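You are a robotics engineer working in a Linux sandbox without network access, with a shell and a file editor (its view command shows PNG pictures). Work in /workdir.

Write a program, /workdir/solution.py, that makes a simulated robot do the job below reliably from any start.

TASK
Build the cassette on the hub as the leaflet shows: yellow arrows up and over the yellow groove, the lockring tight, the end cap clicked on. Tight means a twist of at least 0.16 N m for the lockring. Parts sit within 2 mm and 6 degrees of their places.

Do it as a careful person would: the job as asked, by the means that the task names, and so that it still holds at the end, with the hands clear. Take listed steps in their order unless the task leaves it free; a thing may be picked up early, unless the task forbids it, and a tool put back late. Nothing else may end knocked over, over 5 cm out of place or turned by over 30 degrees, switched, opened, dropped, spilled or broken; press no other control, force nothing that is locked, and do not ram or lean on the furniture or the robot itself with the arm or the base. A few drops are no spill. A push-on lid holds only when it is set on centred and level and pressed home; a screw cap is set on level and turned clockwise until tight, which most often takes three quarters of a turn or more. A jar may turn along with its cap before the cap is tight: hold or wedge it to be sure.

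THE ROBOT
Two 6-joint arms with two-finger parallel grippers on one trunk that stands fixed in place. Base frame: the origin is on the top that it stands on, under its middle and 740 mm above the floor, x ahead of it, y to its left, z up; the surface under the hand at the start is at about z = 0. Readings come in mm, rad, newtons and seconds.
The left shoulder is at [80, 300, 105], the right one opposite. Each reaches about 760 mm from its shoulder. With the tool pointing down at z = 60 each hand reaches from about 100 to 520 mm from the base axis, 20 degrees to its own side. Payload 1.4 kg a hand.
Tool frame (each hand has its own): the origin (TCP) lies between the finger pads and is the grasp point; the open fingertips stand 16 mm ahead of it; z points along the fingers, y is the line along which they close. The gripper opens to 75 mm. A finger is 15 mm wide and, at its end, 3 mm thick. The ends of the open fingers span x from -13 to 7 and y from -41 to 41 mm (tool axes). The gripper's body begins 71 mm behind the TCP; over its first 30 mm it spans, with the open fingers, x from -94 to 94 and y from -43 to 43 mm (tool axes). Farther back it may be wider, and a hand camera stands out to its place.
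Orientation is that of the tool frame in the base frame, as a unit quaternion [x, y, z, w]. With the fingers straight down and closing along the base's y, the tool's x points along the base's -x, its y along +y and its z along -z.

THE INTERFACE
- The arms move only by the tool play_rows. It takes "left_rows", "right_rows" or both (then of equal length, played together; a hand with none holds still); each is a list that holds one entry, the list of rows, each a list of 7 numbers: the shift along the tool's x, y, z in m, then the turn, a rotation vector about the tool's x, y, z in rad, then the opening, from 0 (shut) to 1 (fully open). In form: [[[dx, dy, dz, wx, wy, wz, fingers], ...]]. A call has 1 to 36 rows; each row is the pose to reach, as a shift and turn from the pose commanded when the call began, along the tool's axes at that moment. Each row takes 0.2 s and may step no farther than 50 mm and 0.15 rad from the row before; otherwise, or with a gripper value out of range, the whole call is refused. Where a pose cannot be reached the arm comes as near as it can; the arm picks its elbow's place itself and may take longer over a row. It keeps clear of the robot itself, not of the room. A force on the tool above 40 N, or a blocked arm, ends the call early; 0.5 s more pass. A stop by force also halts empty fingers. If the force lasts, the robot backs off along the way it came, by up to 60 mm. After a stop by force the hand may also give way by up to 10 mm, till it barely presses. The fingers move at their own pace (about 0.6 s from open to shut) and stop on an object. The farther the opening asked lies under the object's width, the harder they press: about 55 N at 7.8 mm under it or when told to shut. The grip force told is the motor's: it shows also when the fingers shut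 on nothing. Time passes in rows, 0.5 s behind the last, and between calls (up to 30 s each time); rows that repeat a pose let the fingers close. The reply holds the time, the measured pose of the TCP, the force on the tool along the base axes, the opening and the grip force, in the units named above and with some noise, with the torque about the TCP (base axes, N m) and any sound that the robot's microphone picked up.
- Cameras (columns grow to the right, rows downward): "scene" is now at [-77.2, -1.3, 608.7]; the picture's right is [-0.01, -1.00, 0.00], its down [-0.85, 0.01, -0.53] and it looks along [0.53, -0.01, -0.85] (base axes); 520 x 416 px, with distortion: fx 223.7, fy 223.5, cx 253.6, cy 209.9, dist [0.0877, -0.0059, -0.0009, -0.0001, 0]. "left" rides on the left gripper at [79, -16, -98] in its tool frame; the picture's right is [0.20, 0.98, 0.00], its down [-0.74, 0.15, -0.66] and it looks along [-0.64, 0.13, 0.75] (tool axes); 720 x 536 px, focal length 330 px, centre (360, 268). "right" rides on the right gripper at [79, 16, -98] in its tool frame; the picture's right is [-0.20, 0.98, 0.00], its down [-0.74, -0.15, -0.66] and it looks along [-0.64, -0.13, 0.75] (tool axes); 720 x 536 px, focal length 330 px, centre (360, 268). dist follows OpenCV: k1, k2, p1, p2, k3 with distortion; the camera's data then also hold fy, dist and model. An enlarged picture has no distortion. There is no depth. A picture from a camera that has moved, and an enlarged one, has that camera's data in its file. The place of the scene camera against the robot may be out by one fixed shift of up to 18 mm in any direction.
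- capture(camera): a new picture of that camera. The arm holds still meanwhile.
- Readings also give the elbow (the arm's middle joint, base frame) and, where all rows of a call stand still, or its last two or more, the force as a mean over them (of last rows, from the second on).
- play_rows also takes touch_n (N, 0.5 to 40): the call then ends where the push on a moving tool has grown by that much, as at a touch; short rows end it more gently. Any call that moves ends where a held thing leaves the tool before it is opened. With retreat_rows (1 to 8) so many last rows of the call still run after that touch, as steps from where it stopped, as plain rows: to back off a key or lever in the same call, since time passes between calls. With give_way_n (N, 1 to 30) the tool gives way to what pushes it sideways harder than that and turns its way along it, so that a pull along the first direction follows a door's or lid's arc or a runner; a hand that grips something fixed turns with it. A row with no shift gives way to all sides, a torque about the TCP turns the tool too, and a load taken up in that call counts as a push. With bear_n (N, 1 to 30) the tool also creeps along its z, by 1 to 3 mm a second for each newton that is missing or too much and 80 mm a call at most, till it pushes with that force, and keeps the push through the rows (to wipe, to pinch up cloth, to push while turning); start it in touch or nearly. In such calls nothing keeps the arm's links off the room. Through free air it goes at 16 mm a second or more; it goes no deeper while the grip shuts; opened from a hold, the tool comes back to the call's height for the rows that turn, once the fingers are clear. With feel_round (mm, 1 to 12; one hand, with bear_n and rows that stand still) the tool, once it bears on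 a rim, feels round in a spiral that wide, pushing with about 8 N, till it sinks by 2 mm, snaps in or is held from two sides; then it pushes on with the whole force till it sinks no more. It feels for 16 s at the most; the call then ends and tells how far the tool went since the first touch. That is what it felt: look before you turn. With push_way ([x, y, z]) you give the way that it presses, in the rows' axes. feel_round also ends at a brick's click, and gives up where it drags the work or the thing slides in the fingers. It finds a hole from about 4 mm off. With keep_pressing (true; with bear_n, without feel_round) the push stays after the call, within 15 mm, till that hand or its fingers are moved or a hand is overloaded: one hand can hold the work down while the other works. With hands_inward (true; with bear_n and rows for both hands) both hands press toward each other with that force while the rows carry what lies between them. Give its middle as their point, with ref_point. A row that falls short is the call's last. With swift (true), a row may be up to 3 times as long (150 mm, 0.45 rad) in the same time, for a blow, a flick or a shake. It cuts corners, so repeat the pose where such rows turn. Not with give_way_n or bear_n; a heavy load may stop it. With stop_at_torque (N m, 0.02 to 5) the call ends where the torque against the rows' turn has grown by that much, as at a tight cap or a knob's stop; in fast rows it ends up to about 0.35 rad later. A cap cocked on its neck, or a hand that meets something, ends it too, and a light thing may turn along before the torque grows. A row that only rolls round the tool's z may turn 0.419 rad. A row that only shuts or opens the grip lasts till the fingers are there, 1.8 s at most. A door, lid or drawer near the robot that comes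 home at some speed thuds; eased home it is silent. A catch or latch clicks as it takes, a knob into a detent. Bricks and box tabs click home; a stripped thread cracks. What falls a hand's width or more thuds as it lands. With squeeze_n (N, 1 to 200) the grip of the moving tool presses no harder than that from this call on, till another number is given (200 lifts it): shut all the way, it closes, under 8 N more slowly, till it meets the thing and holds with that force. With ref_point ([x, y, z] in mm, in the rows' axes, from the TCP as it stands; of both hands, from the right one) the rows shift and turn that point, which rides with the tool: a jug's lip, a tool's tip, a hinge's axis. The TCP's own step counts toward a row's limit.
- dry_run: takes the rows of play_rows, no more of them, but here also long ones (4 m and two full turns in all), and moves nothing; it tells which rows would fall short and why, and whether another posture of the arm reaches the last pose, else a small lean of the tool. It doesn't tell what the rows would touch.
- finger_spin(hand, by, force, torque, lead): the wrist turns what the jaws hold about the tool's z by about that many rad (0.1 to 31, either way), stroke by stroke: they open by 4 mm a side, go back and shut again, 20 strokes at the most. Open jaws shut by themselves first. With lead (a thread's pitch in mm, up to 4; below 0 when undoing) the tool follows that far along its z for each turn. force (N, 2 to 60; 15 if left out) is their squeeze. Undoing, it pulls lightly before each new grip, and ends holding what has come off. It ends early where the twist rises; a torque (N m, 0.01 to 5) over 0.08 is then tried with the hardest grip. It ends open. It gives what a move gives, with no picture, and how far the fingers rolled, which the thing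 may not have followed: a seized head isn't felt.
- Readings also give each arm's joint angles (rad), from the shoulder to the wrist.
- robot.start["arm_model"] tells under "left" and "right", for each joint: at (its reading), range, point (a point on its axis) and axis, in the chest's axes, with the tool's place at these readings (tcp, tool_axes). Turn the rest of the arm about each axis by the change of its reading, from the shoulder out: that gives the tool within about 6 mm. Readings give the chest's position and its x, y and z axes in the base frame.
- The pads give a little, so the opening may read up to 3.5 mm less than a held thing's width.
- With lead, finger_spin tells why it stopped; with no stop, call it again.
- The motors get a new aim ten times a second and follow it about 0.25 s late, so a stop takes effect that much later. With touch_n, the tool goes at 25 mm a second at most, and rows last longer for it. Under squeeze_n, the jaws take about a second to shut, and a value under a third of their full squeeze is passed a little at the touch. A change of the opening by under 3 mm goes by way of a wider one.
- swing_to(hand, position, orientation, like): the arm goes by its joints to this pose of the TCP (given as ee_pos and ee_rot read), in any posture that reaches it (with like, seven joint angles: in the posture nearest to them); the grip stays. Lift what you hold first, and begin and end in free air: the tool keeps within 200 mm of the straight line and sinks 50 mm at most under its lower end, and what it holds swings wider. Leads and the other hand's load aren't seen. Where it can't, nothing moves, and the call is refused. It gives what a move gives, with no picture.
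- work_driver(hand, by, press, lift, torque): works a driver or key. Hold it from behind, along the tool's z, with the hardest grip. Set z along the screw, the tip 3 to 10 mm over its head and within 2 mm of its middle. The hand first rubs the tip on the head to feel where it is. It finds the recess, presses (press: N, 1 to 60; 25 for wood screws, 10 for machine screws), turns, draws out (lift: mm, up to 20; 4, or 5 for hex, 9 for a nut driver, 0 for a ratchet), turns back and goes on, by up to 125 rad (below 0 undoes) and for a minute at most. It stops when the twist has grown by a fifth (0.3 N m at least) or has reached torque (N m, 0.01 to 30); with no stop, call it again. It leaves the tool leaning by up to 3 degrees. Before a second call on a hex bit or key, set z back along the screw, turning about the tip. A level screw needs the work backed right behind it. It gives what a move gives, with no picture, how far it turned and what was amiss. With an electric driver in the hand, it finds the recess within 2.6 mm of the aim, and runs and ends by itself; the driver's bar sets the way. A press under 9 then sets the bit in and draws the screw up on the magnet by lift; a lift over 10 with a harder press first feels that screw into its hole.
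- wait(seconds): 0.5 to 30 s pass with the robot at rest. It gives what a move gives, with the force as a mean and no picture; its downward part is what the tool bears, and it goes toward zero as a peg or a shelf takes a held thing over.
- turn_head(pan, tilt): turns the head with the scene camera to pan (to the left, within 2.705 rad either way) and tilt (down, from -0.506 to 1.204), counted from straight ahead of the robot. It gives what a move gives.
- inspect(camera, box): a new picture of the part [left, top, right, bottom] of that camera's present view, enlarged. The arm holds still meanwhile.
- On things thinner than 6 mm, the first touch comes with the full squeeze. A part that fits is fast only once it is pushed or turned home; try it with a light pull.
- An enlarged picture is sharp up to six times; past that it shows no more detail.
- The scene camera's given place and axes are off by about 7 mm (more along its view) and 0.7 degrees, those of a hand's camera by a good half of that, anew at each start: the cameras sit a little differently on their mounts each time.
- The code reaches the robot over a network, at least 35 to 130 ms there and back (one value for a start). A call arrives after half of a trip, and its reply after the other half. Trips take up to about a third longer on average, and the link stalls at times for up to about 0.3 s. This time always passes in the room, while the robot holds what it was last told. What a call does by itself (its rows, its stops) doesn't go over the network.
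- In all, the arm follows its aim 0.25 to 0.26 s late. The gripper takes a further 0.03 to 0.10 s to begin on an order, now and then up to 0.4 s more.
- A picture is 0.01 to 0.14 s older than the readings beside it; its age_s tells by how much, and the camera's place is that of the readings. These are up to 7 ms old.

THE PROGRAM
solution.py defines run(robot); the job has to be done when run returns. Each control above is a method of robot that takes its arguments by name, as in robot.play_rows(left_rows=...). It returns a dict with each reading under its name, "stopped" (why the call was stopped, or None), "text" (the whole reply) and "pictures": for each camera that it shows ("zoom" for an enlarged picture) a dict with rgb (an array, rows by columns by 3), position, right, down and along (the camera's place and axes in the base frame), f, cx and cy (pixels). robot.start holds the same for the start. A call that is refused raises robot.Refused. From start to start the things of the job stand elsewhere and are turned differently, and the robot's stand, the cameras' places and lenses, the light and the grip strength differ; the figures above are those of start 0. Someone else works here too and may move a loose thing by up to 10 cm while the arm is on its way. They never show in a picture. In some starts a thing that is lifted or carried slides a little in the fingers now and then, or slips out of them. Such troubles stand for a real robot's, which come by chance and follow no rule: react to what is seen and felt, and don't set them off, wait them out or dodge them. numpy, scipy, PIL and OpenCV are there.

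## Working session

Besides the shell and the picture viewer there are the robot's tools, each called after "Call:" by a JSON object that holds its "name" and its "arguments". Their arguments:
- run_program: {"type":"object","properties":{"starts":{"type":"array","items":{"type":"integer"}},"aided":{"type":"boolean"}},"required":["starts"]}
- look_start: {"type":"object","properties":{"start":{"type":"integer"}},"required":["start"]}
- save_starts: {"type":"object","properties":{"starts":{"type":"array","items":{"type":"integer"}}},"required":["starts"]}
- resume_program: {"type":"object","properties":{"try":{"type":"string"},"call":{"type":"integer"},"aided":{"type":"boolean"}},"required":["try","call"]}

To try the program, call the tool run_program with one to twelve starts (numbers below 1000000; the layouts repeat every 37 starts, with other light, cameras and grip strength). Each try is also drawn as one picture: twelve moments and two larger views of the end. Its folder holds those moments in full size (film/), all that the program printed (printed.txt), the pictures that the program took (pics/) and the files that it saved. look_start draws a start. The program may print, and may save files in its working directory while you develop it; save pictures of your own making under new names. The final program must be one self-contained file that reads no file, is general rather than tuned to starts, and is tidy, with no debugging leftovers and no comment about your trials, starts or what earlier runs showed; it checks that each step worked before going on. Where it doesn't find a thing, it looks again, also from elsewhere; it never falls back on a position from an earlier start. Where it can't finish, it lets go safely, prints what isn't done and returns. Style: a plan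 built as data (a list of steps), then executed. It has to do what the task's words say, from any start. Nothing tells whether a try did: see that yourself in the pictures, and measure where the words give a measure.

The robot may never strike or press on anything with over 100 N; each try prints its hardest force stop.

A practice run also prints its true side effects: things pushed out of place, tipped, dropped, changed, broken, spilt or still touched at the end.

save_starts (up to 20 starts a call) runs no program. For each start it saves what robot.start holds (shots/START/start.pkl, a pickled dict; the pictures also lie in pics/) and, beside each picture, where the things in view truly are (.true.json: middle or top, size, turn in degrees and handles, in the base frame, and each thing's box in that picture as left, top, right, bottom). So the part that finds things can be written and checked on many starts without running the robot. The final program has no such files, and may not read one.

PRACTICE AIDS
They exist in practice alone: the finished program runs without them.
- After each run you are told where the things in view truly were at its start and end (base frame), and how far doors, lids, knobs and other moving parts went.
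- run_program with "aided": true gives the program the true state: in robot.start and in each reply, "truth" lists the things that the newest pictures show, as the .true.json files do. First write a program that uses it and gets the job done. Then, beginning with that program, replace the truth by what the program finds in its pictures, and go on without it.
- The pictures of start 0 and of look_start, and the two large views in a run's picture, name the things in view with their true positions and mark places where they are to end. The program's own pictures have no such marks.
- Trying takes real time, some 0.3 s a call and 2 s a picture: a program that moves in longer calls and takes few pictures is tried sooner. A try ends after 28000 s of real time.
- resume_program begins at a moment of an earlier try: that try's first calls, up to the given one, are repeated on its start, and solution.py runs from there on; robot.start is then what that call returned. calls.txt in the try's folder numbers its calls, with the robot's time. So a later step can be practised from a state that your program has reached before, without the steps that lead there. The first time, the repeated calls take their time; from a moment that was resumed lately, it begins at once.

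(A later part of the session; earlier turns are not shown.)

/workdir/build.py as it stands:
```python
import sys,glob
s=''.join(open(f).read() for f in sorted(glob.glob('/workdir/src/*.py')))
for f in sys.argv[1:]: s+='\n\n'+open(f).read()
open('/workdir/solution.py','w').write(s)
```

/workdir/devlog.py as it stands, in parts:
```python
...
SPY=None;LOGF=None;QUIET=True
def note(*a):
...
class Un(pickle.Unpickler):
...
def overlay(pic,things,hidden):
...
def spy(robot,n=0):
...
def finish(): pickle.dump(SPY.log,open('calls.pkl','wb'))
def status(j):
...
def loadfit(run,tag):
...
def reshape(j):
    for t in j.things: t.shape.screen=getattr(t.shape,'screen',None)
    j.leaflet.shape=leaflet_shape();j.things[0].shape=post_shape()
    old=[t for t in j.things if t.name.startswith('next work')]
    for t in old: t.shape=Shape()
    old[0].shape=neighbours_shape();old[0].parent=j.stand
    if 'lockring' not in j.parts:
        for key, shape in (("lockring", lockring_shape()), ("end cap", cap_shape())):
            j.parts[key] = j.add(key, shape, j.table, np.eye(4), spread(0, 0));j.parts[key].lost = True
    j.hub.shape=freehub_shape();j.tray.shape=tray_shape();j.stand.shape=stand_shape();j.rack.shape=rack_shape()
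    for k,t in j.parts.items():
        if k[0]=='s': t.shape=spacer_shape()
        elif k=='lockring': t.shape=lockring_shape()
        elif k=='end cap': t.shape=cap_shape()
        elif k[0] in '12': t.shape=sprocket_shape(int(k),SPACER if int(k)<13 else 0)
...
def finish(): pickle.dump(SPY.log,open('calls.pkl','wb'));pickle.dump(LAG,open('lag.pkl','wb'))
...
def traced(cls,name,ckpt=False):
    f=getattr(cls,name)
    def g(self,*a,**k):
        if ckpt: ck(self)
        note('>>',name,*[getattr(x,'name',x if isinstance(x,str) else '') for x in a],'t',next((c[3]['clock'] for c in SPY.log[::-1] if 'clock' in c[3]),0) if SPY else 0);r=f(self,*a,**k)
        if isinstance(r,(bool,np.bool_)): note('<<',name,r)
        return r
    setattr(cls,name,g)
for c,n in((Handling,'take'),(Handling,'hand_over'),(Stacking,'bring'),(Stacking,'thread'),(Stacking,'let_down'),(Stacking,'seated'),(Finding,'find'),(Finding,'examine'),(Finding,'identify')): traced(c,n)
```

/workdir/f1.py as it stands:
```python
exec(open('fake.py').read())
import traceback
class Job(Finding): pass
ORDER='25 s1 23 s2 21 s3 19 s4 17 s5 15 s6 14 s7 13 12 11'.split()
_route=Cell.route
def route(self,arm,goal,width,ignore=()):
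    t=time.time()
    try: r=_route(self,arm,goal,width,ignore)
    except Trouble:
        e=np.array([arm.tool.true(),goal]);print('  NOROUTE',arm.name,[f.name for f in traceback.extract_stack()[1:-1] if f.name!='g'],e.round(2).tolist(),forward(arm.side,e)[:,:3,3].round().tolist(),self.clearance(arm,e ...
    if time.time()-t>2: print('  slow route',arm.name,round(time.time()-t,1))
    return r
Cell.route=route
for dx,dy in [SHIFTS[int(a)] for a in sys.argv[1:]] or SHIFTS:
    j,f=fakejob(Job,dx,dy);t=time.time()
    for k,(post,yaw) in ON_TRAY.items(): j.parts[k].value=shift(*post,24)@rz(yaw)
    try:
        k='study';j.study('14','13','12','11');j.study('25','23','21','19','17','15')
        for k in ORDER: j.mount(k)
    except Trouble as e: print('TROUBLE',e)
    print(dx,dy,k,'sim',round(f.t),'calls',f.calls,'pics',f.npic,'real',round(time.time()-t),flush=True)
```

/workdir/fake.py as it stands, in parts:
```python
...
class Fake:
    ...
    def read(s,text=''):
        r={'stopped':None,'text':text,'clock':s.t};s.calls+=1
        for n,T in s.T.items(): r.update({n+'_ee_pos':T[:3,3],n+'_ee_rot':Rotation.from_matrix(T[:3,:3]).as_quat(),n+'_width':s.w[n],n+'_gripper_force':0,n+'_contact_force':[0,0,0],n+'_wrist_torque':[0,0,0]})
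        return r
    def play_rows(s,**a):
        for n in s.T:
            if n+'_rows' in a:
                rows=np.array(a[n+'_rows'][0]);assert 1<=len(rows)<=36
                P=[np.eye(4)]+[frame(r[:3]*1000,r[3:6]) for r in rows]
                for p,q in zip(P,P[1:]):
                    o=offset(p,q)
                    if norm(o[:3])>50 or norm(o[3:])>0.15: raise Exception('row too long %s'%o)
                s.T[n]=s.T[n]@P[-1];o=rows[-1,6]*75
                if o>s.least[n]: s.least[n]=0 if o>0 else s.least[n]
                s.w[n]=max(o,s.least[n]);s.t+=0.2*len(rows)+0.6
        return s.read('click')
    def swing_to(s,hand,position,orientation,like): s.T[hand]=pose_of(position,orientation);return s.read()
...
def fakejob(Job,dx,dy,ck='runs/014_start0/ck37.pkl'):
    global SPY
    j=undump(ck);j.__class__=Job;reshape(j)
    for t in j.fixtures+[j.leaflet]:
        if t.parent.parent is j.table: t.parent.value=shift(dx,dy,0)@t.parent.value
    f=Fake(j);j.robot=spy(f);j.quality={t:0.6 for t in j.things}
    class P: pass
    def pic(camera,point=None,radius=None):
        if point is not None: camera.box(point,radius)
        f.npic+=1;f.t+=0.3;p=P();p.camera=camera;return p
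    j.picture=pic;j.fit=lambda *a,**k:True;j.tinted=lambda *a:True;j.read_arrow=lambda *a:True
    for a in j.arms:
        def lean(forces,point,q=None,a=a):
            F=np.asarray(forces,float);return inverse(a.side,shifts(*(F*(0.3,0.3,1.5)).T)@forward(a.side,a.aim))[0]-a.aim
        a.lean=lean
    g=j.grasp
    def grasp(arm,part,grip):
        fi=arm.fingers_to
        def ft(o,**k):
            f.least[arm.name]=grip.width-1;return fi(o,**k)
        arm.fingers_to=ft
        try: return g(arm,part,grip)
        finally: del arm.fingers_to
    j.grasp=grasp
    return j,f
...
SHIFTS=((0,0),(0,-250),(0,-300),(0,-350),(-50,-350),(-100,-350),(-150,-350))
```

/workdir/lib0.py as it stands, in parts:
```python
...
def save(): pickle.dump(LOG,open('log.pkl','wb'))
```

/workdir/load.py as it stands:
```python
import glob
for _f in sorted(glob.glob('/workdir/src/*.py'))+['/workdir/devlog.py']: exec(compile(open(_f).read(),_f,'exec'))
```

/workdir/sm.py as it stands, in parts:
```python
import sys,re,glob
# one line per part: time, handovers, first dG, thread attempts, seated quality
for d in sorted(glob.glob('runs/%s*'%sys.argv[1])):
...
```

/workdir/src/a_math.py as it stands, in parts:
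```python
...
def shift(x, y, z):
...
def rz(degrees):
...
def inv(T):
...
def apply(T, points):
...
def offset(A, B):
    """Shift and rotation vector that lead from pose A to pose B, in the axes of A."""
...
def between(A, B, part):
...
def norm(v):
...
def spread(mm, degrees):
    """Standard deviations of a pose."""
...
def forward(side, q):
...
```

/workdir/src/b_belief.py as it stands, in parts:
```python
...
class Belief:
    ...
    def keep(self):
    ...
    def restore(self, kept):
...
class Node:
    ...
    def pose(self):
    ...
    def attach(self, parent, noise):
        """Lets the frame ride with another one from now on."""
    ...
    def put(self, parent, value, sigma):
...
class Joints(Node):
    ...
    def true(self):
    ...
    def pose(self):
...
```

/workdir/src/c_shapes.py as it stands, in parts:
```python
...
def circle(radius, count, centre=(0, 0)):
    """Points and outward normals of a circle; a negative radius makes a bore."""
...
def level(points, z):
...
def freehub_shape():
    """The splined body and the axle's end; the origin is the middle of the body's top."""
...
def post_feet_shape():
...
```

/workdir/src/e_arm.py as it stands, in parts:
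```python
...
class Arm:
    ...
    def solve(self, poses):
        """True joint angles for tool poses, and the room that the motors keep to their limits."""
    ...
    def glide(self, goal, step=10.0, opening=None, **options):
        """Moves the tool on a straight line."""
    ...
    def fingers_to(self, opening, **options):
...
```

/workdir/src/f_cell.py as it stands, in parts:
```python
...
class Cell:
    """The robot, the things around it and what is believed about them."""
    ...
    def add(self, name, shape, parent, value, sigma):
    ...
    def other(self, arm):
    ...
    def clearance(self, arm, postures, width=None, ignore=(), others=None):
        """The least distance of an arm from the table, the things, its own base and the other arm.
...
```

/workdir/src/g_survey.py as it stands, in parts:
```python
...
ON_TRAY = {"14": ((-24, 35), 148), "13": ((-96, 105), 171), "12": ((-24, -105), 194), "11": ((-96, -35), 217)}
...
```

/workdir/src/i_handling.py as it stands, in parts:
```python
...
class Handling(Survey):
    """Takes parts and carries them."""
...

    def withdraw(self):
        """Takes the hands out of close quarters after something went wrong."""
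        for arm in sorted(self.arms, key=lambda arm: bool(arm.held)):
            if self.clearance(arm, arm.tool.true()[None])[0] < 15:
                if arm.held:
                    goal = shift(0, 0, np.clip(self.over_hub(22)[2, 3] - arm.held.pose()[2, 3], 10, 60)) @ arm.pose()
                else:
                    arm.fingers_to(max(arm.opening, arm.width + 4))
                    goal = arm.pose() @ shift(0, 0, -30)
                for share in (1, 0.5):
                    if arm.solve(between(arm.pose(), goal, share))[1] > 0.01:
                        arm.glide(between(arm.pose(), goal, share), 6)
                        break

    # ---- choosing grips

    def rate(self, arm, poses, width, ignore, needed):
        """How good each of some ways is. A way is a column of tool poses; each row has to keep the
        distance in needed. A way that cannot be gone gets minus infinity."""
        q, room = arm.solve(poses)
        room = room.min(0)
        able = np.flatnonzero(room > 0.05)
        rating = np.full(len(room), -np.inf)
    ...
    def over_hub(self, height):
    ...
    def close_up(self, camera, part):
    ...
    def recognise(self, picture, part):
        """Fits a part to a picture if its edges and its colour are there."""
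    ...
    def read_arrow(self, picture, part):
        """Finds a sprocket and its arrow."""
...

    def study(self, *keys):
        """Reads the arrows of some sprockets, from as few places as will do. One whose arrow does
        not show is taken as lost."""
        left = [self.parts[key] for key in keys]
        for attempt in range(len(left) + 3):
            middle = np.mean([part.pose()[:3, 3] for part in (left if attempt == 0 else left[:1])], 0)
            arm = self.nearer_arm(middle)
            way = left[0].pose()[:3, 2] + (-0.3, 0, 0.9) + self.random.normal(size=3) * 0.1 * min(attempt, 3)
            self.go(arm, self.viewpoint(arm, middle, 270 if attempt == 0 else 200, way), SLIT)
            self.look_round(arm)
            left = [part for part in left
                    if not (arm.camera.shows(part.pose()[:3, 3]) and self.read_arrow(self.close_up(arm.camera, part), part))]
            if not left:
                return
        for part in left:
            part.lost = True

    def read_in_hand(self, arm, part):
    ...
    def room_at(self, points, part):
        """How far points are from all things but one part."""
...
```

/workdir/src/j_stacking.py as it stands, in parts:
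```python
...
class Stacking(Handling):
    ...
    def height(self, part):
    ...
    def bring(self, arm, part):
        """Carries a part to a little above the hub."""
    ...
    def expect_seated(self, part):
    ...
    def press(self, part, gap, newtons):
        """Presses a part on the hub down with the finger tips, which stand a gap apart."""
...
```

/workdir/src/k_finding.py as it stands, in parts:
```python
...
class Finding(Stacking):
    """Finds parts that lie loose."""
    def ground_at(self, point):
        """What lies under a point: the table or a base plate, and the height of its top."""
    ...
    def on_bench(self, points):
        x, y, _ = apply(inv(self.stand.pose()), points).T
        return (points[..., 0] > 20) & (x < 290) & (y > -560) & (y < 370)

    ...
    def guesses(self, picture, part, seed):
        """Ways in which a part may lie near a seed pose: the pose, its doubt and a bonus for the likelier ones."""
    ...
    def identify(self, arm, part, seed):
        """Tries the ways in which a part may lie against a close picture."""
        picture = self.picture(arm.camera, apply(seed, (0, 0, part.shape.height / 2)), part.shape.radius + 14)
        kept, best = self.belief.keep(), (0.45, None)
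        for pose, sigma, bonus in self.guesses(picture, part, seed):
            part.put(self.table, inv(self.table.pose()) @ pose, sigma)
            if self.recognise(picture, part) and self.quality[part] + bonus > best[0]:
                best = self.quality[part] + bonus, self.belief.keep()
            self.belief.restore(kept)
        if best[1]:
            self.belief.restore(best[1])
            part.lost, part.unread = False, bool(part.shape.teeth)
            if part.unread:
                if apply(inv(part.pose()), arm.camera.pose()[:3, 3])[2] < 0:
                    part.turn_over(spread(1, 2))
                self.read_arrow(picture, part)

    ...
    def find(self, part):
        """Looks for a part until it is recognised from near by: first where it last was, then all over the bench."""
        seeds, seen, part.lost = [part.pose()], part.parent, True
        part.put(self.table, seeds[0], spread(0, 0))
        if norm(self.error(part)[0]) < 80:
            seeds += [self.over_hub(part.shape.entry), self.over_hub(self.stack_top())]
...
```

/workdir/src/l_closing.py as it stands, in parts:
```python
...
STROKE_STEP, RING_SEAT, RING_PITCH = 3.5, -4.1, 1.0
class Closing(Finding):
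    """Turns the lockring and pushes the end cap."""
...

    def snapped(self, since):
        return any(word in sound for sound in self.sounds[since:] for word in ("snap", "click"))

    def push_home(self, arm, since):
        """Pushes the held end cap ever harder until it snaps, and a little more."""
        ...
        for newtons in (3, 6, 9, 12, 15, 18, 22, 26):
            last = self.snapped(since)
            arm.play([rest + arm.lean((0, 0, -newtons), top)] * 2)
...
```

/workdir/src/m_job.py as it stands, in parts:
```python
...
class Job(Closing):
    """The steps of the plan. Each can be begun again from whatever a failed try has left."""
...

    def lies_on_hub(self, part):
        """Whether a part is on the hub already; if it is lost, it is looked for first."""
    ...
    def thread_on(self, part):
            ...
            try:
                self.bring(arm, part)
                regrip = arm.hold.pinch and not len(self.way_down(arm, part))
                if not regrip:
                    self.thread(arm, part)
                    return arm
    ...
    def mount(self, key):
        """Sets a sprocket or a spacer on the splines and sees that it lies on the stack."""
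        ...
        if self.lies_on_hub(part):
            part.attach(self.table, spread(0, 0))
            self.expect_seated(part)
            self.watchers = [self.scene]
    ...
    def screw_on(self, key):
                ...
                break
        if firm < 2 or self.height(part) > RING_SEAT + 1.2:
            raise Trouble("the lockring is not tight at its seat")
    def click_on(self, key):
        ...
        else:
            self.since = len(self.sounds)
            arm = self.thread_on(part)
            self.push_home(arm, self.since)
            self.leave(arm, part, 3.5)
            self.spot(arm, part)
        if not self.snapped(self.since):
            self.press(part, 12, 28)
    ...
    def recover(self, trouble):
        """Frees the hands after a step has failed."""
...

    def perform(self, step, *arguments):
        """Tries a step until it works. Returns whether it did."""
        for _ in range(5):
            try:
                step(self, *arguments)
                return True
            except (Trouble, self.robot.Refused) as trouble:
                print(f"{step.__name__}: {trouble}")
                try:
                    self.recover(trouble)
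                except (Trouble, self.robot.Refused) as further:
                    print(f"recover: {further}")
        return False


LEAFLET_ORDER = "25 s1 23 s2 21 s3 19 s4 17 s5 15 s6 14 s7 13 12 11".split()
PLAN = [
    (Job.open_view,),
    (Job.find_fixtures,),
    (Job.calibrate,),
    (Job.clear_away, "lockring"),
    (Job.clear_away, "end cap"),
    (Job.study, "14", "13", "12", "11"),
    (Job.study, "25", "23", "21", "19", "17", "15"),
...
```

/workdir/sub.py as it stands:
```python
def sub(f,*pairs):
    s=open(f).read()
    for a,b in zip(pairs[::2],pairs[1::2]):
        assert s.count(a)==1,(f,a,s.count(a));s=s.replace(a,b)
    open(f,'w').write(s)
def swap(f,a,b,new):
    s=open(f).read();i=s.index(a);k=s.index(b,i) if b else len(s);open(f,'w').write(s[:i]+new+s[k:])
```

```bash
cd /workdir; python - <<'EOF'
exec(open('sub.py').read())
f='src/k_finding.py'
sub(f,"(y < 370)","(y < 400)","""        part.put(self.table, seeds[0], spread(0, 0))
""","""        part.attach(self.table, spread(0, 0))
""","kept, best = self.belief.keep(), (0.45, None)","kept, last, best = self.belief.keep(), part.pose(), (0.45, None)",
"""            part.lost, part.unread = False, bool(part.shape.teeth)
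""","""            moved = (np.abs(offset(last, part.pose())) > spread(3, 4)).any()
            part.lost, part.unread = False, part.unread or moved and bool(part.shape.teeth)
""")
f='src/i_handling.py'
swap(f,"    def study(self","        for attempt in range(len(left) + 3)",'''    def study(self, left):
        """Reads the arrows of some sprockets, from as few places as will do."""
''')
sub(f,"""        for attempt in range(len(left) + 3):
""","""        for attempt in range(len(left) + 3):
            if not left:
                return
""","""            if not left:
                return
        for part in left:
            part.lost = True
""","")
swap(f,"    def withdraw(self","    # ---- choosing grips",'''    def withdraw(self):
        """Takes the hands out of close quarters after something went wrong: an empty one backs off, a full one rises."""
        for arm in sorted(self.arms, key=lambda arm: bool(arm.held)):
            here = arm.pose()
            rise = np.clip(self.over_hub(22)[2, 3] - arm.held.pose()[2, 3], 10, 60) if arm.held else 0
            goal = shift(0, 0, rise) @ here if arm.held else here @ shift(0, 0, -30)
            poses = np.array([between(here, goal, share) for share in (0, 0.5, 0.75, 1)])
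            q, room = arm.solve(poses)
            gaps = self.clearance(arm, q)
            best = np.where(room > 0.01, gaps, -np.inf).argmax()
            if gaps[0] < 15 and best:
                if not arm.held:
                    arm.fingers_to(max(arm.opening, arm.width + 4))
                arm.glide(poses[best], 6)

''')
f='src/l_closing.py'
sub(f,'''    def snapped(self, since):
        return any(word in sound for sound in self.sounds[since:] for word in ("snap", "click"))

    def push_home(self, arm, since):''','''    def snapped(self):
        return any(word in sound for sound in self.sounds for word in ("snap", "click"))

    def push_home(self, arm):''',"self.snapped(since)","self.snapped()")
f='src/m_job.py'
s=open(f).read().replace("self.snapped(self.since)","self.snapped()").replace("self.push_home(arm, self.since)","self.push_home(arm)").replace("self.since = len(self.sounds)","self.sounds.clear()").replace("Job.study","Job.read_arrows");open(f,'w').write(s)
sub(f,'''    def lies_on_hub(self''','''    def read_arrows(self, *keys):
        """Sees how some sprockets are turned, and looks for those that are not in their holders."""
        parts = [self.parts[key] for key in keys]
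        self.study([part for part in parts if part.unread and not part.lost])
        for part in parts:
            if part.unread:
                self.find(part)

    def lies_on_hub(self''',"""                self.bring(arm, part)
""","""                self.bring(arm, part)
                if attempt and part.shape.teeth:
                    self.read_arrow(self.close_up(self.watchers[0], part), part)
""","RING_SEAT + 1.2","RING_SEAT + 1.8")
swap(f,"    def perform(self","LEAFLET_ORDER",'''    def perform(self, step, *arguments):
        """Tries a step until it works, and frees the hands after each failure. Returns whether it worked."""
        for _ in range(5):
            try:
                step(self, *arguments)
                return True
            except Exception as trouble:
                self.report(step, trouble)
                try:
                    self.recover(trouble)
                except Exception as further:
                    self.report(Job.recover, further)
        return False

    @staticmethod
    def report(step, trouble):
        print(f"{step.__name__}: {trouble}")


''')
# dev harness
f='devlog.py'
sub(f,"    j.hub.shape=freehub_shape()","""    if not hasattr(j,'sounds'):
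        j.sounds=[];j.add('feet of the posts',post_feet_shape(),j.tray,np.eye(4),spread(0,0))
        for t in j.things: t.unread=False
        for a in j.arms: a.hold=None
    j.hub.shape=freehub_shape()""","    setattr(cls,name,g)","    g.__name__=name;setattr(cls,name,g)",
"(Finding,'identify')): traced(c,n)","""(Finding,'identify'),(Handling,'stand_up'),(Handling,'set_down'),(Handling,'pass_on'),(Handling,'scoop'),(Handling,'put_aside'),(Handling,'read_in_hand'),(Handling,'read_arrow'),(Handling,'withdraw'),(Stacking,'press'),(Closing,'take_ring'),(Closing,'push_home'),(Job,'lies_on_hub')): traced(c,n)
import traceback
def clock(): return next((c[3]['clock'] for c in SPY.log[::-1] if 'clock' in c[3]),0)
def report(step,e):
    where=[f.name for f in traceback.extract_tb(e.__traceback__) if f.name!='g'][2:]
    print(SPY.n,step.__name__,e,'/'.join(where));note('TROUBLE',step.__name__,e,where)
    if not isinstance(e,Trouble): print(''.join(traceback.format_exception(e)[-3:]))
Job.report=staticmethod(report)
_perform=Job.perform
def perform(self,step,*a):
    self.at=(step.__name__,*a);ck(self);note('=====',*self.at,'t',clock());ok=_perform(self,step,*a)
    if step.__name__=='calibrate': status(self)
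    return ok
Job.perform=perform
_stroke=Closing.stroke
def stroke(self,arm,push):
    r=_stroke(self,arm,push);note('STROKE',arm.name,push,r,'h',self.height(self.parts['lockring']),[c[3][arm.name+'_wrist_torque'][2] for c in SPY.log[-7:] if 'clock' in c[3]]);return r
Closing.stroke=stroke
_identify=Finding.identify
def identify(self,arm,part,seed):
    _identify(self,arm,part,seed);note('IDENT',part.name,'seed',seed[:3,3],'lost' if part.lost else (part.pose()[:3,3],part.pose()[:3,2],'yaw',round(np.degrees(np.arctan2(part.pose()[1,0],part.pose()[0,0]))),'unread',part.unread))
Finding.identify=identify
_withdraw=Handling.withdraw
def withdraw(self):
    e=sys.exc_info()[1];where=[f.name for f in traceback.extract_tb(e.__traceback__) if f.name!='g'] if e else ''
    note('WITHDRAW after',e,where)
    if where and where[0]!='perform': print(SPY.n,' (',e,'/'.join(where),')')
    _withdraw(self)
Handling.withdraw=withdraw
_run=run
def run(robot):
    t=time.time()
    try: _run(spy(robot))
    finally: finish();print('real',round(time.time()-t),'clock',clock())
def go_on(j):
    names=[(s.__name__,*a) for s,*a in PLAN]
    for step in PLAN[names.index(j.at):]:
        if not j.perform(*step): print('GAVE UP',j.at);break""")
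sub('fake.py',"return s.read('click')","""r=s.read('heard: snap')
        if 'stop_at_torque' in a:
            s.strokes=getattr(s,'strokes',0)+1
            if s.strokes>3: r['stopped']='torque';r['text']='now the measured';s.T[n0]=T0;r.update({k:v for k,v in s.read().items() if k not in('stopped','text')})
        return r""","    def play_rows(s,**a):\n","    def play_rows(s,**a):\n        n0='left' if 'left_rows' in a else 'right';T0=s.T[n0]\n","n+'_wrist_torque':[0,0,0]","n+'_wrist_torque':[0,0,0.6]",
"j.read_arrow=lambda *a:True","j.read_arrow=lambda p,part:setattr(part,'unread',False) or True")
open('f1.py','w').write('''exec(open('fake.py').read())
ck=lambda j:None
_route=Cell.route
def route(self,arm,goal,width,ignore=()):
    t=time.time()
    try: r=_route(self,arm,goal,width,ignore)
    except Trouble:
        e=np.array([arm.tool.true(),goal]);print('  NOROUTE',arm.name,[f.name for f in traceback.extract_stack()[1:-1] if f.name!='g'],e.round(2).tolist(),forward(arm.side,e)[:,:3,3].round().tolist(),self.clearance(arm,e,width,ignore),self.clearance(arm,e,width,ignore,[]),'other',self.other(arm).tool.q,round(time.time()-t,1));raise
    if time.time()-t>2: print('  slow route',arm.name,round(time.time()-t,1))
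    return r
Cell.route=route
_leave=Closing.leave
Closing.leave=lambda s,arm,part,h:_leave(s,arm,part,RING_SEAT if part.shape.threaded and SPY.r.strokes>2 else h)
if __name__=='__main__':
  for dx,dy in [SHIFTS[int(a)] for a in sys.argv[1:]] or SHIFTS:
    j,f=fakejob(Job,dx,dy);t=time.time()
    for k,(post,yaw) in ON_TRAY.items(): j.parts[k].value=shift(*post,24)@rz(yaw);j.parts[k].unread=True
    for k,p in(('lockring',(220,-100)),('end cap',(200,-180))): j.parts[k].put(j.table,shift(*p,0) if dy==0 else shift(p[0],p[1]+150,0),spread(1,0));j.parts[k].lost=False
    j.at=('read_arrows','14','13','12','11');go_on(j)
    print(dx,dy,j.at,'sim',round(f.t),'calls',f.calls,'pics',f.npic,'real',round(time.time()-t),flush=True)
''')
EOF
(timeout 560 python f1.py 0 > /tmp/o0.txt 2>&1 &  timeout 560 python f1.py 3 > /tmp/o3.txt 2>&1; wait); tail -n 20 /tmp/o0.txt /tmp/o3.txt
```

```text
==> /tmp/o0.txt <==

0 read_arrows 'Thing' object has no attribute 'lost' 
  File "/workdir/src/m_job.py", line 132, in perform
    step(self, *arguments)
    ~~~~^^^^^^^^^^^^^^^^^^
  File "/workdir/src/m_job.py", line 18, in read_arrows
    self.study([part for part in parts if part.unread and not part.lost])
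                                                              ^^^^^^^^^
AttributeError: 'Thing' object has no attribute 'lost'

0 recover 'Thing' object has no attribute 'lost' withdraw/withdraw/clearance
  File "/workdir/src/i_handling.py", line 47, in withdraw
    gaps = self.clearance(arm, q)
  File "/workdir/src/f_cell.py", line 126, in clearance
    if thing.shape.bulk and thing not in ignore and not thing.lost and thing is not arm.held and thing is not other.held:
                                                        ^^^^^^^^^^
AttributeError: 'Thing' object has no attribute 'lost'

GAVE UP ('read_arrows', '14', '13', '12', '11')
0 0 ('read_arrows', '14', '13', '12', '11') sim 0 calls 0 pics 0 real 0

==> /tmp/o3.txt <==

0 read_arrows 'Thing' object has no attribute 'lost' 
  File "/workdir/src/m_job.py", line 132, in perform
    step(self, *arguments)
    ~~~~^^^^^^^^^^^^^^^^^^
  File "/workdir/src/m_job.py", line 18, in read_arrows
    self.study([part for part in parts if part.unread and not part.lost])
                                                              ^^^^^^^^^
AttributeError: 'Thing' object has no attribute 'lost'

0 recover 'Thing' object has no attribute 'lost' withdraw/withdraw/clearance
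  File "/workdir/src/i_handling.py", line 47, in withdraw
    gaps = self.clearance(arm, q)
  File "/workdir/src/f_cell.py", line 126, in clearance
    if thing.shape.bulk and thing not in ignore and not thing.lost and thing is not arm.held and thing is not other.held:
                                                        ^^^^^^^^^^
AttributeError: 'Thing' object has no attribute 'lost'

GAVE UP ('read_arrows', '14', '13', '12', '11')
0 -350 ('read_arrows', '14', '13', '12', '11') sim 0 calls 0 pics 0 real 0
```

```bash
cd /workdir; sed -i "s/for t in j.things: t.unread=False/for t in j.things: t.unread=False;t.lost=getattr(t,'lost',False)/" devlog.py; (timeout 560 python f1.py 0 > /tmp/o0.txt 2>&1 &  timeout 560 python f1.py 3 > /tmp/o3.txt 2>&1; wait); tail -n 12 /tmp/o0.txt /tmp/o3.txt
```

```text
==> /tmp/o0.txt <==
0 0 ('stand_clear',) sim 777 calls 322 pics 214 real 53

==> /tmp/o3.txt <==
290 screw_on no hand reaches the lockring thread_on/pick_up/stand_up
290 screw_on no hand reaches the lockring thread_on/pick_up/stand_up
290 screw_on no hand reaches the lockring thread_on/pick_up/stand_up
290 screw_on no hand reaches the lockring thread_on/pick_up/stand_up
290 screw_on no hand reaches the lockring thread_on/pick_up/stand_up
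GAVE UP ('screw_on', 'lockring')
0 -350 ('screw_on', 'lockring') sim 706 calls 290 pics 216 real 56
```

```bash
cd /workdir; sed -i "s/shift(\*p,0) if dy==0 else shift(p\[0\],p\[1\]+150,0)/shift(*p,0) if dy==0 else shift(p[0]+dx*.2,p[1]*.5-60,0)/" f1.py
cat > f5.py <<'EOF'
__name__='x';exec(open('f1.py').read())
dx,dy=SHIFTS[int(sys.argv[1])];rng=np.random.default_rng(int(sys.argv[2]))
for key in ['25','s2','19','15','14','12','11','s7']*int(sys.argv[3]):
    j,f=fakejob(Job,dx,dy);t=time.time()
    for k in LEAFLET_ORDER[:LEAFLET_ORDER.index(key)]: j.expect_seated(j.parts[k])
    part=j.parts[key]
    while 1:
        p=apply(j.stand.pose(),(rng.uniform(-170,110),rng.uniform(-300,230),0));z=j.ground_at(p)[1];p[2]=z
        rim=p+level(circle(part.shape.radius,16)[0],2.5)
        if min(j.room_at(np.vstack([rim,p+(0,0,2.5)]),part))>1 and norm(p[:2]-(60,-300))>130 and p[0]>90: break
    part.put(j.table,shift(*p)@rz(rng.uniform(0,360)),spread(1,1));part.unread=bool(part.shape.teeth and rng.random()<.6)
    n=[0];ho=j.hand_over
    def h(*a): n[0]+=1;ho(*a)
    j.hand_over=h;u=part.unread
    try: j.mount(key);r='ok'
    except Trouble as e: r='TROUBLE %s'%e
    print(key,p.round(),'unread',u,r,'handovers',n[0],'sim',round(f.t),'real',round(time.time()-t),flush=True)
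    if key in('25','s2','12'):
        j.parts[key].attach(j.table,spread(0,0));j.expect_seated(part);j.press(part,38.6,7)
EOF
(timeout 560 python f5.py 0 1 2 > /tmp/o0.txt 2>&1 &  timeout 560 python f5.py 3 2 2 > /tmp/o3.txt 2>&1; wait); tail -n 22 /tmp/o0.txt /tmp/o3.txt
```

```text
==> /tmp/o0.txt <==
25 [191. -48.   1.] unread True ok handovers 1 sim 72 real 5
s2 [415. -61.   1.] unread False ok handovers 2 sim 72 real 4
19 [205. 125.   1.] unread False ok handovers 1 sim 62 real 4
15 [183.  14.   1.] unread False ok handovers 1 sim 57 real 5
14 [ 447. -252.    9.] unread False ok handovers 4 sim 124 real 6
12 [188.  28.   1.] unread False ok handovers 2 sim 67 real 4
11 [429.  19.   1.] unread False ok handovers 2 sim 62 real 4
s7 [199. 109.   1.] unread False ok handovers 2 sim 66 real 4
25 [210.   7.   1.] unread False ok handovers 1 sim 62 real 7
s2 [423.   4.   1.] unread False ok handovers 2 sim 65 real 5
19 [217. -61.   1.] unread True ok handovers 1 sim 74 real 6
15 [453.  -0.   1.] unread True ok handovers 1 sim 71 real 4
14 [458.  70.   1.] unread False ok handovers 2 sim 67 real 3
12 [242. -31.   1.] unread False ok handovers 2 sim 77 real 4
11 [449. -45.   1.] unread True ok handovers 1 sim 59 real 3
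s7 [233.  28.   1.] unread False ok handovers 2 sim 72 real 5

==> /tmp/o3.txt <==
25 [ 187. -237.    1.] unread True ok handovers 3 sim 121 real 8
s2 [ 448. -562.    9.] unread False ok handovers 2 sim 69 real 3
19 [ 199. -158.    1.] unread True ok handovers 1 sim 63 real 4
15 [ 179. -600.    1.] unread True ok handovers 1 sim 65 real 2
14 [ 265. -354.    1.] unread False ok handovers 2 sim 73 real 5
12 [ 446. -650.    9.] unread True ok handovers 4 sim 137 real 4
11 [ 197. -161.    1.] unread True ok handovers 2 sim 86 real 3
s7 [ 252. -350.    1.] unread False ok handovers 2 sim 70 real 5
  slow route left 5.3
  slow route left 3.0
25 [ 401. -466.    9.] unread False ok handovers 1 sim 57 real 13
s2 [ 448. -658.    9.] unread False ok handovers 2 sim 67 real 3
19 [ 234. -388.    1.] unread True ok handovers 1 sim 61 real 5
15 [ 183. -198.    1.] unread True ok handovers 1 sim 60 real 3
14 [ 453. -181.    1.] unread False ok handovers 4 sim 118 real 4
12 [ 204. -430.    1.] unread False ok handovers 2 sim 68 real 3
11 [ 450. -305.    1.] unread False ok handovers 4 sim 123 real 4
s7 [ 297. -523.    9.] unread False ok handovers 2 sim 65 real 3
```

```bash
cd /workdir; ls -d runs/019* runs/022* | tr '\n' ' '; cat > t6.py <<'EOF'
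exec(open('load.py').read())
import re
LOGF=open('/tmp/t6.txt','w');Cell.fit=_fit
def cases(runs):
  for run in runs:
    L=open(f'runs/{run}/dev.txt').read().split('\n')
    for i,l in enumerate(L):
        if '>> identify' in l:
            m=next((x for x in L[i+1:i+4] if ' fit ' in x),None)
            if m: yield run,'%04d'%int(m.split()[0])
if __name__=='__main__':
  ims=[]
  for run,tag in cases(sys.argv[2:]):
    j,pics,th,least=loadfit(run,tag);j.__class__=Job;part=th[0];p=pics[0]
    for t in j.things: t.lost=getattr(t,'lost',False)
    reshape(j)
    seed=shift(*part.pose()[:3,3]);kept=j.belief.keep();qs=[]
    for pose,sigma,b in j.guesses(p,part,seed):
        part.put(j.table,inv(j.table.pose())@pose,sigma);ok=j.recognise(p,part);qs.append((j.quality[part]+b if ok else 0,part.pose(),overlay(p,[part],j.hidden) if ok else p.rgb));j.belief.restore(kept)
    o=np.argsort([-q[0] for q in qs]);best=qs[o[0]]
    other=next((qs[k] for k in o if qs[k][1][:3,2]@best[1][:3,2]<0.7),None)
    s='%s %s %s up%.2f dn%.2f best%.2f'%(run[9:],tag,part.name[:4],qs[0][0],qs[1][0],best[0]);print(len(ims),s,best[1][:3,3].round(),best[1][:3,2],'next %.2f'%other[0],other[1][:3,2],flush=True)
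    im=cv2.resize(np.ascontiguousarray(best[2][68:468,160:560]),(260,260),interpolation=cv2.INTER_AREA);cv2.putText(im,str(len(ims)),(3,18),0,.6,(255,255,255),2);ims.append(im)
  ims+=[ims[0]*0]*(-len(ims)%6);Image.fromarray(np.vstack([np.hstack(ims[k:k+6]) for k in range(0,len(ims),6)])).save(sys.argv[1])
EOF
R=($(cd runs; ls -d 019*)); (python t6.py /tmp/m1.png ${R[@]:0:6} > /tmp/o0.txt 2>&1 & python t6.py /tmp/m2.png ${R[@]:6} > /tmp/o3.txt 2>&1; wait); tail -n 22 /tmp/o0.txt /tmp/o3.txt
```

```text
runs/019_start10 runs/019_start12 runs/019_start13 runs/019_start14 runs/019_start16 runs/019_start20 runs/019_start21 runs/019_start28 runs/019_start30 runs/019_start31 runs/019_start7 runs/019_start9 runs/022_start0 runs/022_start1 runs/022_start12 runs/022_start15 runs/022_start22 runs/022_start6 ==> /tmp/o0.txt <==
0 10 0045 lock up0.73 dn0.43 best0.73 [477. -66.   4.] [0.   0.01 1.  ] next 0.43 [ 0.09  0.05 -0.99]
1 10 0051 end  up0.00 dn0.00 best0.46 [451. 206.  10.] [ 0.06  1.   -0.05] next 0.44 [-1.    0.05  0.01]
2 12 0046 lock up0.66 dn0.00 best0.66 [ 338. -277.    0.] [-0. -0.  1.] next 0.00 [-0. -0. -1.]
3 12 0052 end  up0.58 dn0.42 best0.58 [ 360. -163.   -1.] [ 0.01 -0.01  1.  ] next 0.42 [-0.02  0.   -1.  ]
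4 13 0045 lock up0.65 dn0.00 best0.65 [163. -85.   1.] [-0. -0.  1.] next 0.00 [-0. -0. -1.]
5 13 0053 end  up0.00 dn0.00 best0.00 [299. -29.   9.] [-0.  0.  1.] next 0.00 [ 0. -0. -1.]
6 13 0058 end  up0.00 dn0.00 best0.00 [299. -29.   9.] [-0.  0.  1.] next 0.00 [ 0. -0. -1.]
7 14 0045 lock up0.71 dn0.00 best0.71 [398.  -5.   3.] [0.1  0.01 1.  ] next 0.00 [ 0. -0. -1.]
8 14 0051 end  up0.45 dn0.47 best0.47 [255.  32.  15.] [ 0.    0.01 -1.  ] next 0.45 [-0.01  0.    1.  ]
9 16 0046 lock up0.00 dn0.00 best0.53 [ 417. -215.   15.] [0.44 0.02 0.9 ] next 0.00 [-0. -0. -1.]
10 16 0052 end  up0.00 dn0.00 best0.00 [302. -33.   9.] [-0. -0.  1.] next 0.00 [ 0. -0. -1.]
11 16 0056 end  up0.73 dn0.47 best0.73 [ 343. -443.    1.] [-0.01  0.    1.  ] next 0.47 [ 0.02 -0.   -1.  ]
12 20 0046 lock up0.00 dn0.00 best0.50 [ 478. -285.    3.] [0.47 0.01 0.89] next 0.00 [ 0. -0. -1.]
13 20 0052 end  up0.59 dn0.00 best0.59 [456.  50.  -0.] [ 0.01 -0.    1.  ] next 0.00 [-0. -0. -1.]

==> /tmp/o3.txt <==
0 21 0046 lock up0.61 dn0.00 best0.61 [301.  38.   6.] [-0.27  0.17  0.95] next 0.00 [ 0. -0. -1.]
1 21 0052 end  up0.00 dn0.00 best0.00 [307. -24.   9.] [-0. -0.  1.] next 0.00 [ 0. -0. -1.]
2 21 0057 end  up0.00 dn0.00 best0.00 [308. -25.   9.] [ 0. -0.  1.] next 0.00 [-0. -0. -1.]
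3 21 0068 end  up0.00 dn0.00 best0.00 [308. -26.   9.] [-0.  0.  1.] next 0.00 [ 0. -0. -1.]
4 28 0046 lock up0.63 dn0.00 best0.63 [ 430. -134.    8.] [ 0.1  -0.01  1.  ] next 0.00 [-0. -0. -1.]
5 28 0052 end  up0.56 dn0.44 best0.56 [ 188. -226.    0.] [ 0.01 -0.01  1.  ] next 0.44 [-0.01 -0.   -1.  ]
6 30 0045 lock up0.72 dn0.00 best0.72 [ 488. -243.   12.] [-0.  0.  1.] next 0.00 [ 0. -0. -1.]
7 30 0051 end  up0.46 dn0.00 best0.59 [305. -32.  12.] [-0.99 -0.12  0.01] next 0.46 [ 0.05 -0.02  1.  ]
8 31 0057 lock up0.63 dn0.00 best0.63 [ 194. -429.    3.] [0.01 0.01 1.  ] next 0.00 [ 0. -0. -1.]
9 31 0063 end  up0.76 dn0.00 best0.76 [ 441. -255.    7.] [-0.01  0.    1.  ] next 0.00 [-0. -0. -1.]
10 7 0047 lock up0.66 dn0.00 best0.66 [ 385. -215.    2.] [0.11 0.   0.99] next 0.00 [ 0. -0. -1.]
11 7 0053 end  up0.71 dn0.00 best0.71 [ 240. -383.    2.] [-0.01  0.    1.  ] next 0.46 [-1.   -0.1   0.01]
12 9 0045 lock up0.61 dn0.00 best0.61 [201.   9.   2.] [-0.02 -0.    1.  ] next 0.00 [ 0. -0. -1.]
13 9 0051 end  up0.65 dn0.00 best0.65 [417.  -2.   2.] [-0.01 -0.01  1.  ] next 0.00 [-0. -0. -1.]
```

```bash
cd /workdir; ls; wc -l src/*
```

```text
G.pkl
aik.py
ba1.py
build.py
dev.py
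devlog.py
eng.py
f1.py
f2.py
f3.py
f4.py
f5.py
fake.py
fm.npy
g1.py
g2.py
g3.py
lib0.py
load.py
mont.py
old
p1.py
pics
r1.py
r2.py
resume.txt
runs
shots
sm.py
solution.py
src
start0
sub.py
t.py
t2.py
t3.py
t4.py
t5.py
t6.py
top.py
x1.py
x2.py
x3.py
x4.py
x5.py
x6.py
x7.py
x8.py
x9.py
   190 src/a_math.py
   119 src/b_belief.py
   278 src/c_shapes.py
   271 src/d_vision.py
   206 src/e_arm.py
   173 src/f_cell.py
   113 src/g_survey.py
    84 src/h_grips.py
   434 src/i_handling.py
   171 src/j_stacking.py
   150 src/k_finding.py
    74 src/l_closing.py
   170 src/m_job.py
  2433 total
```

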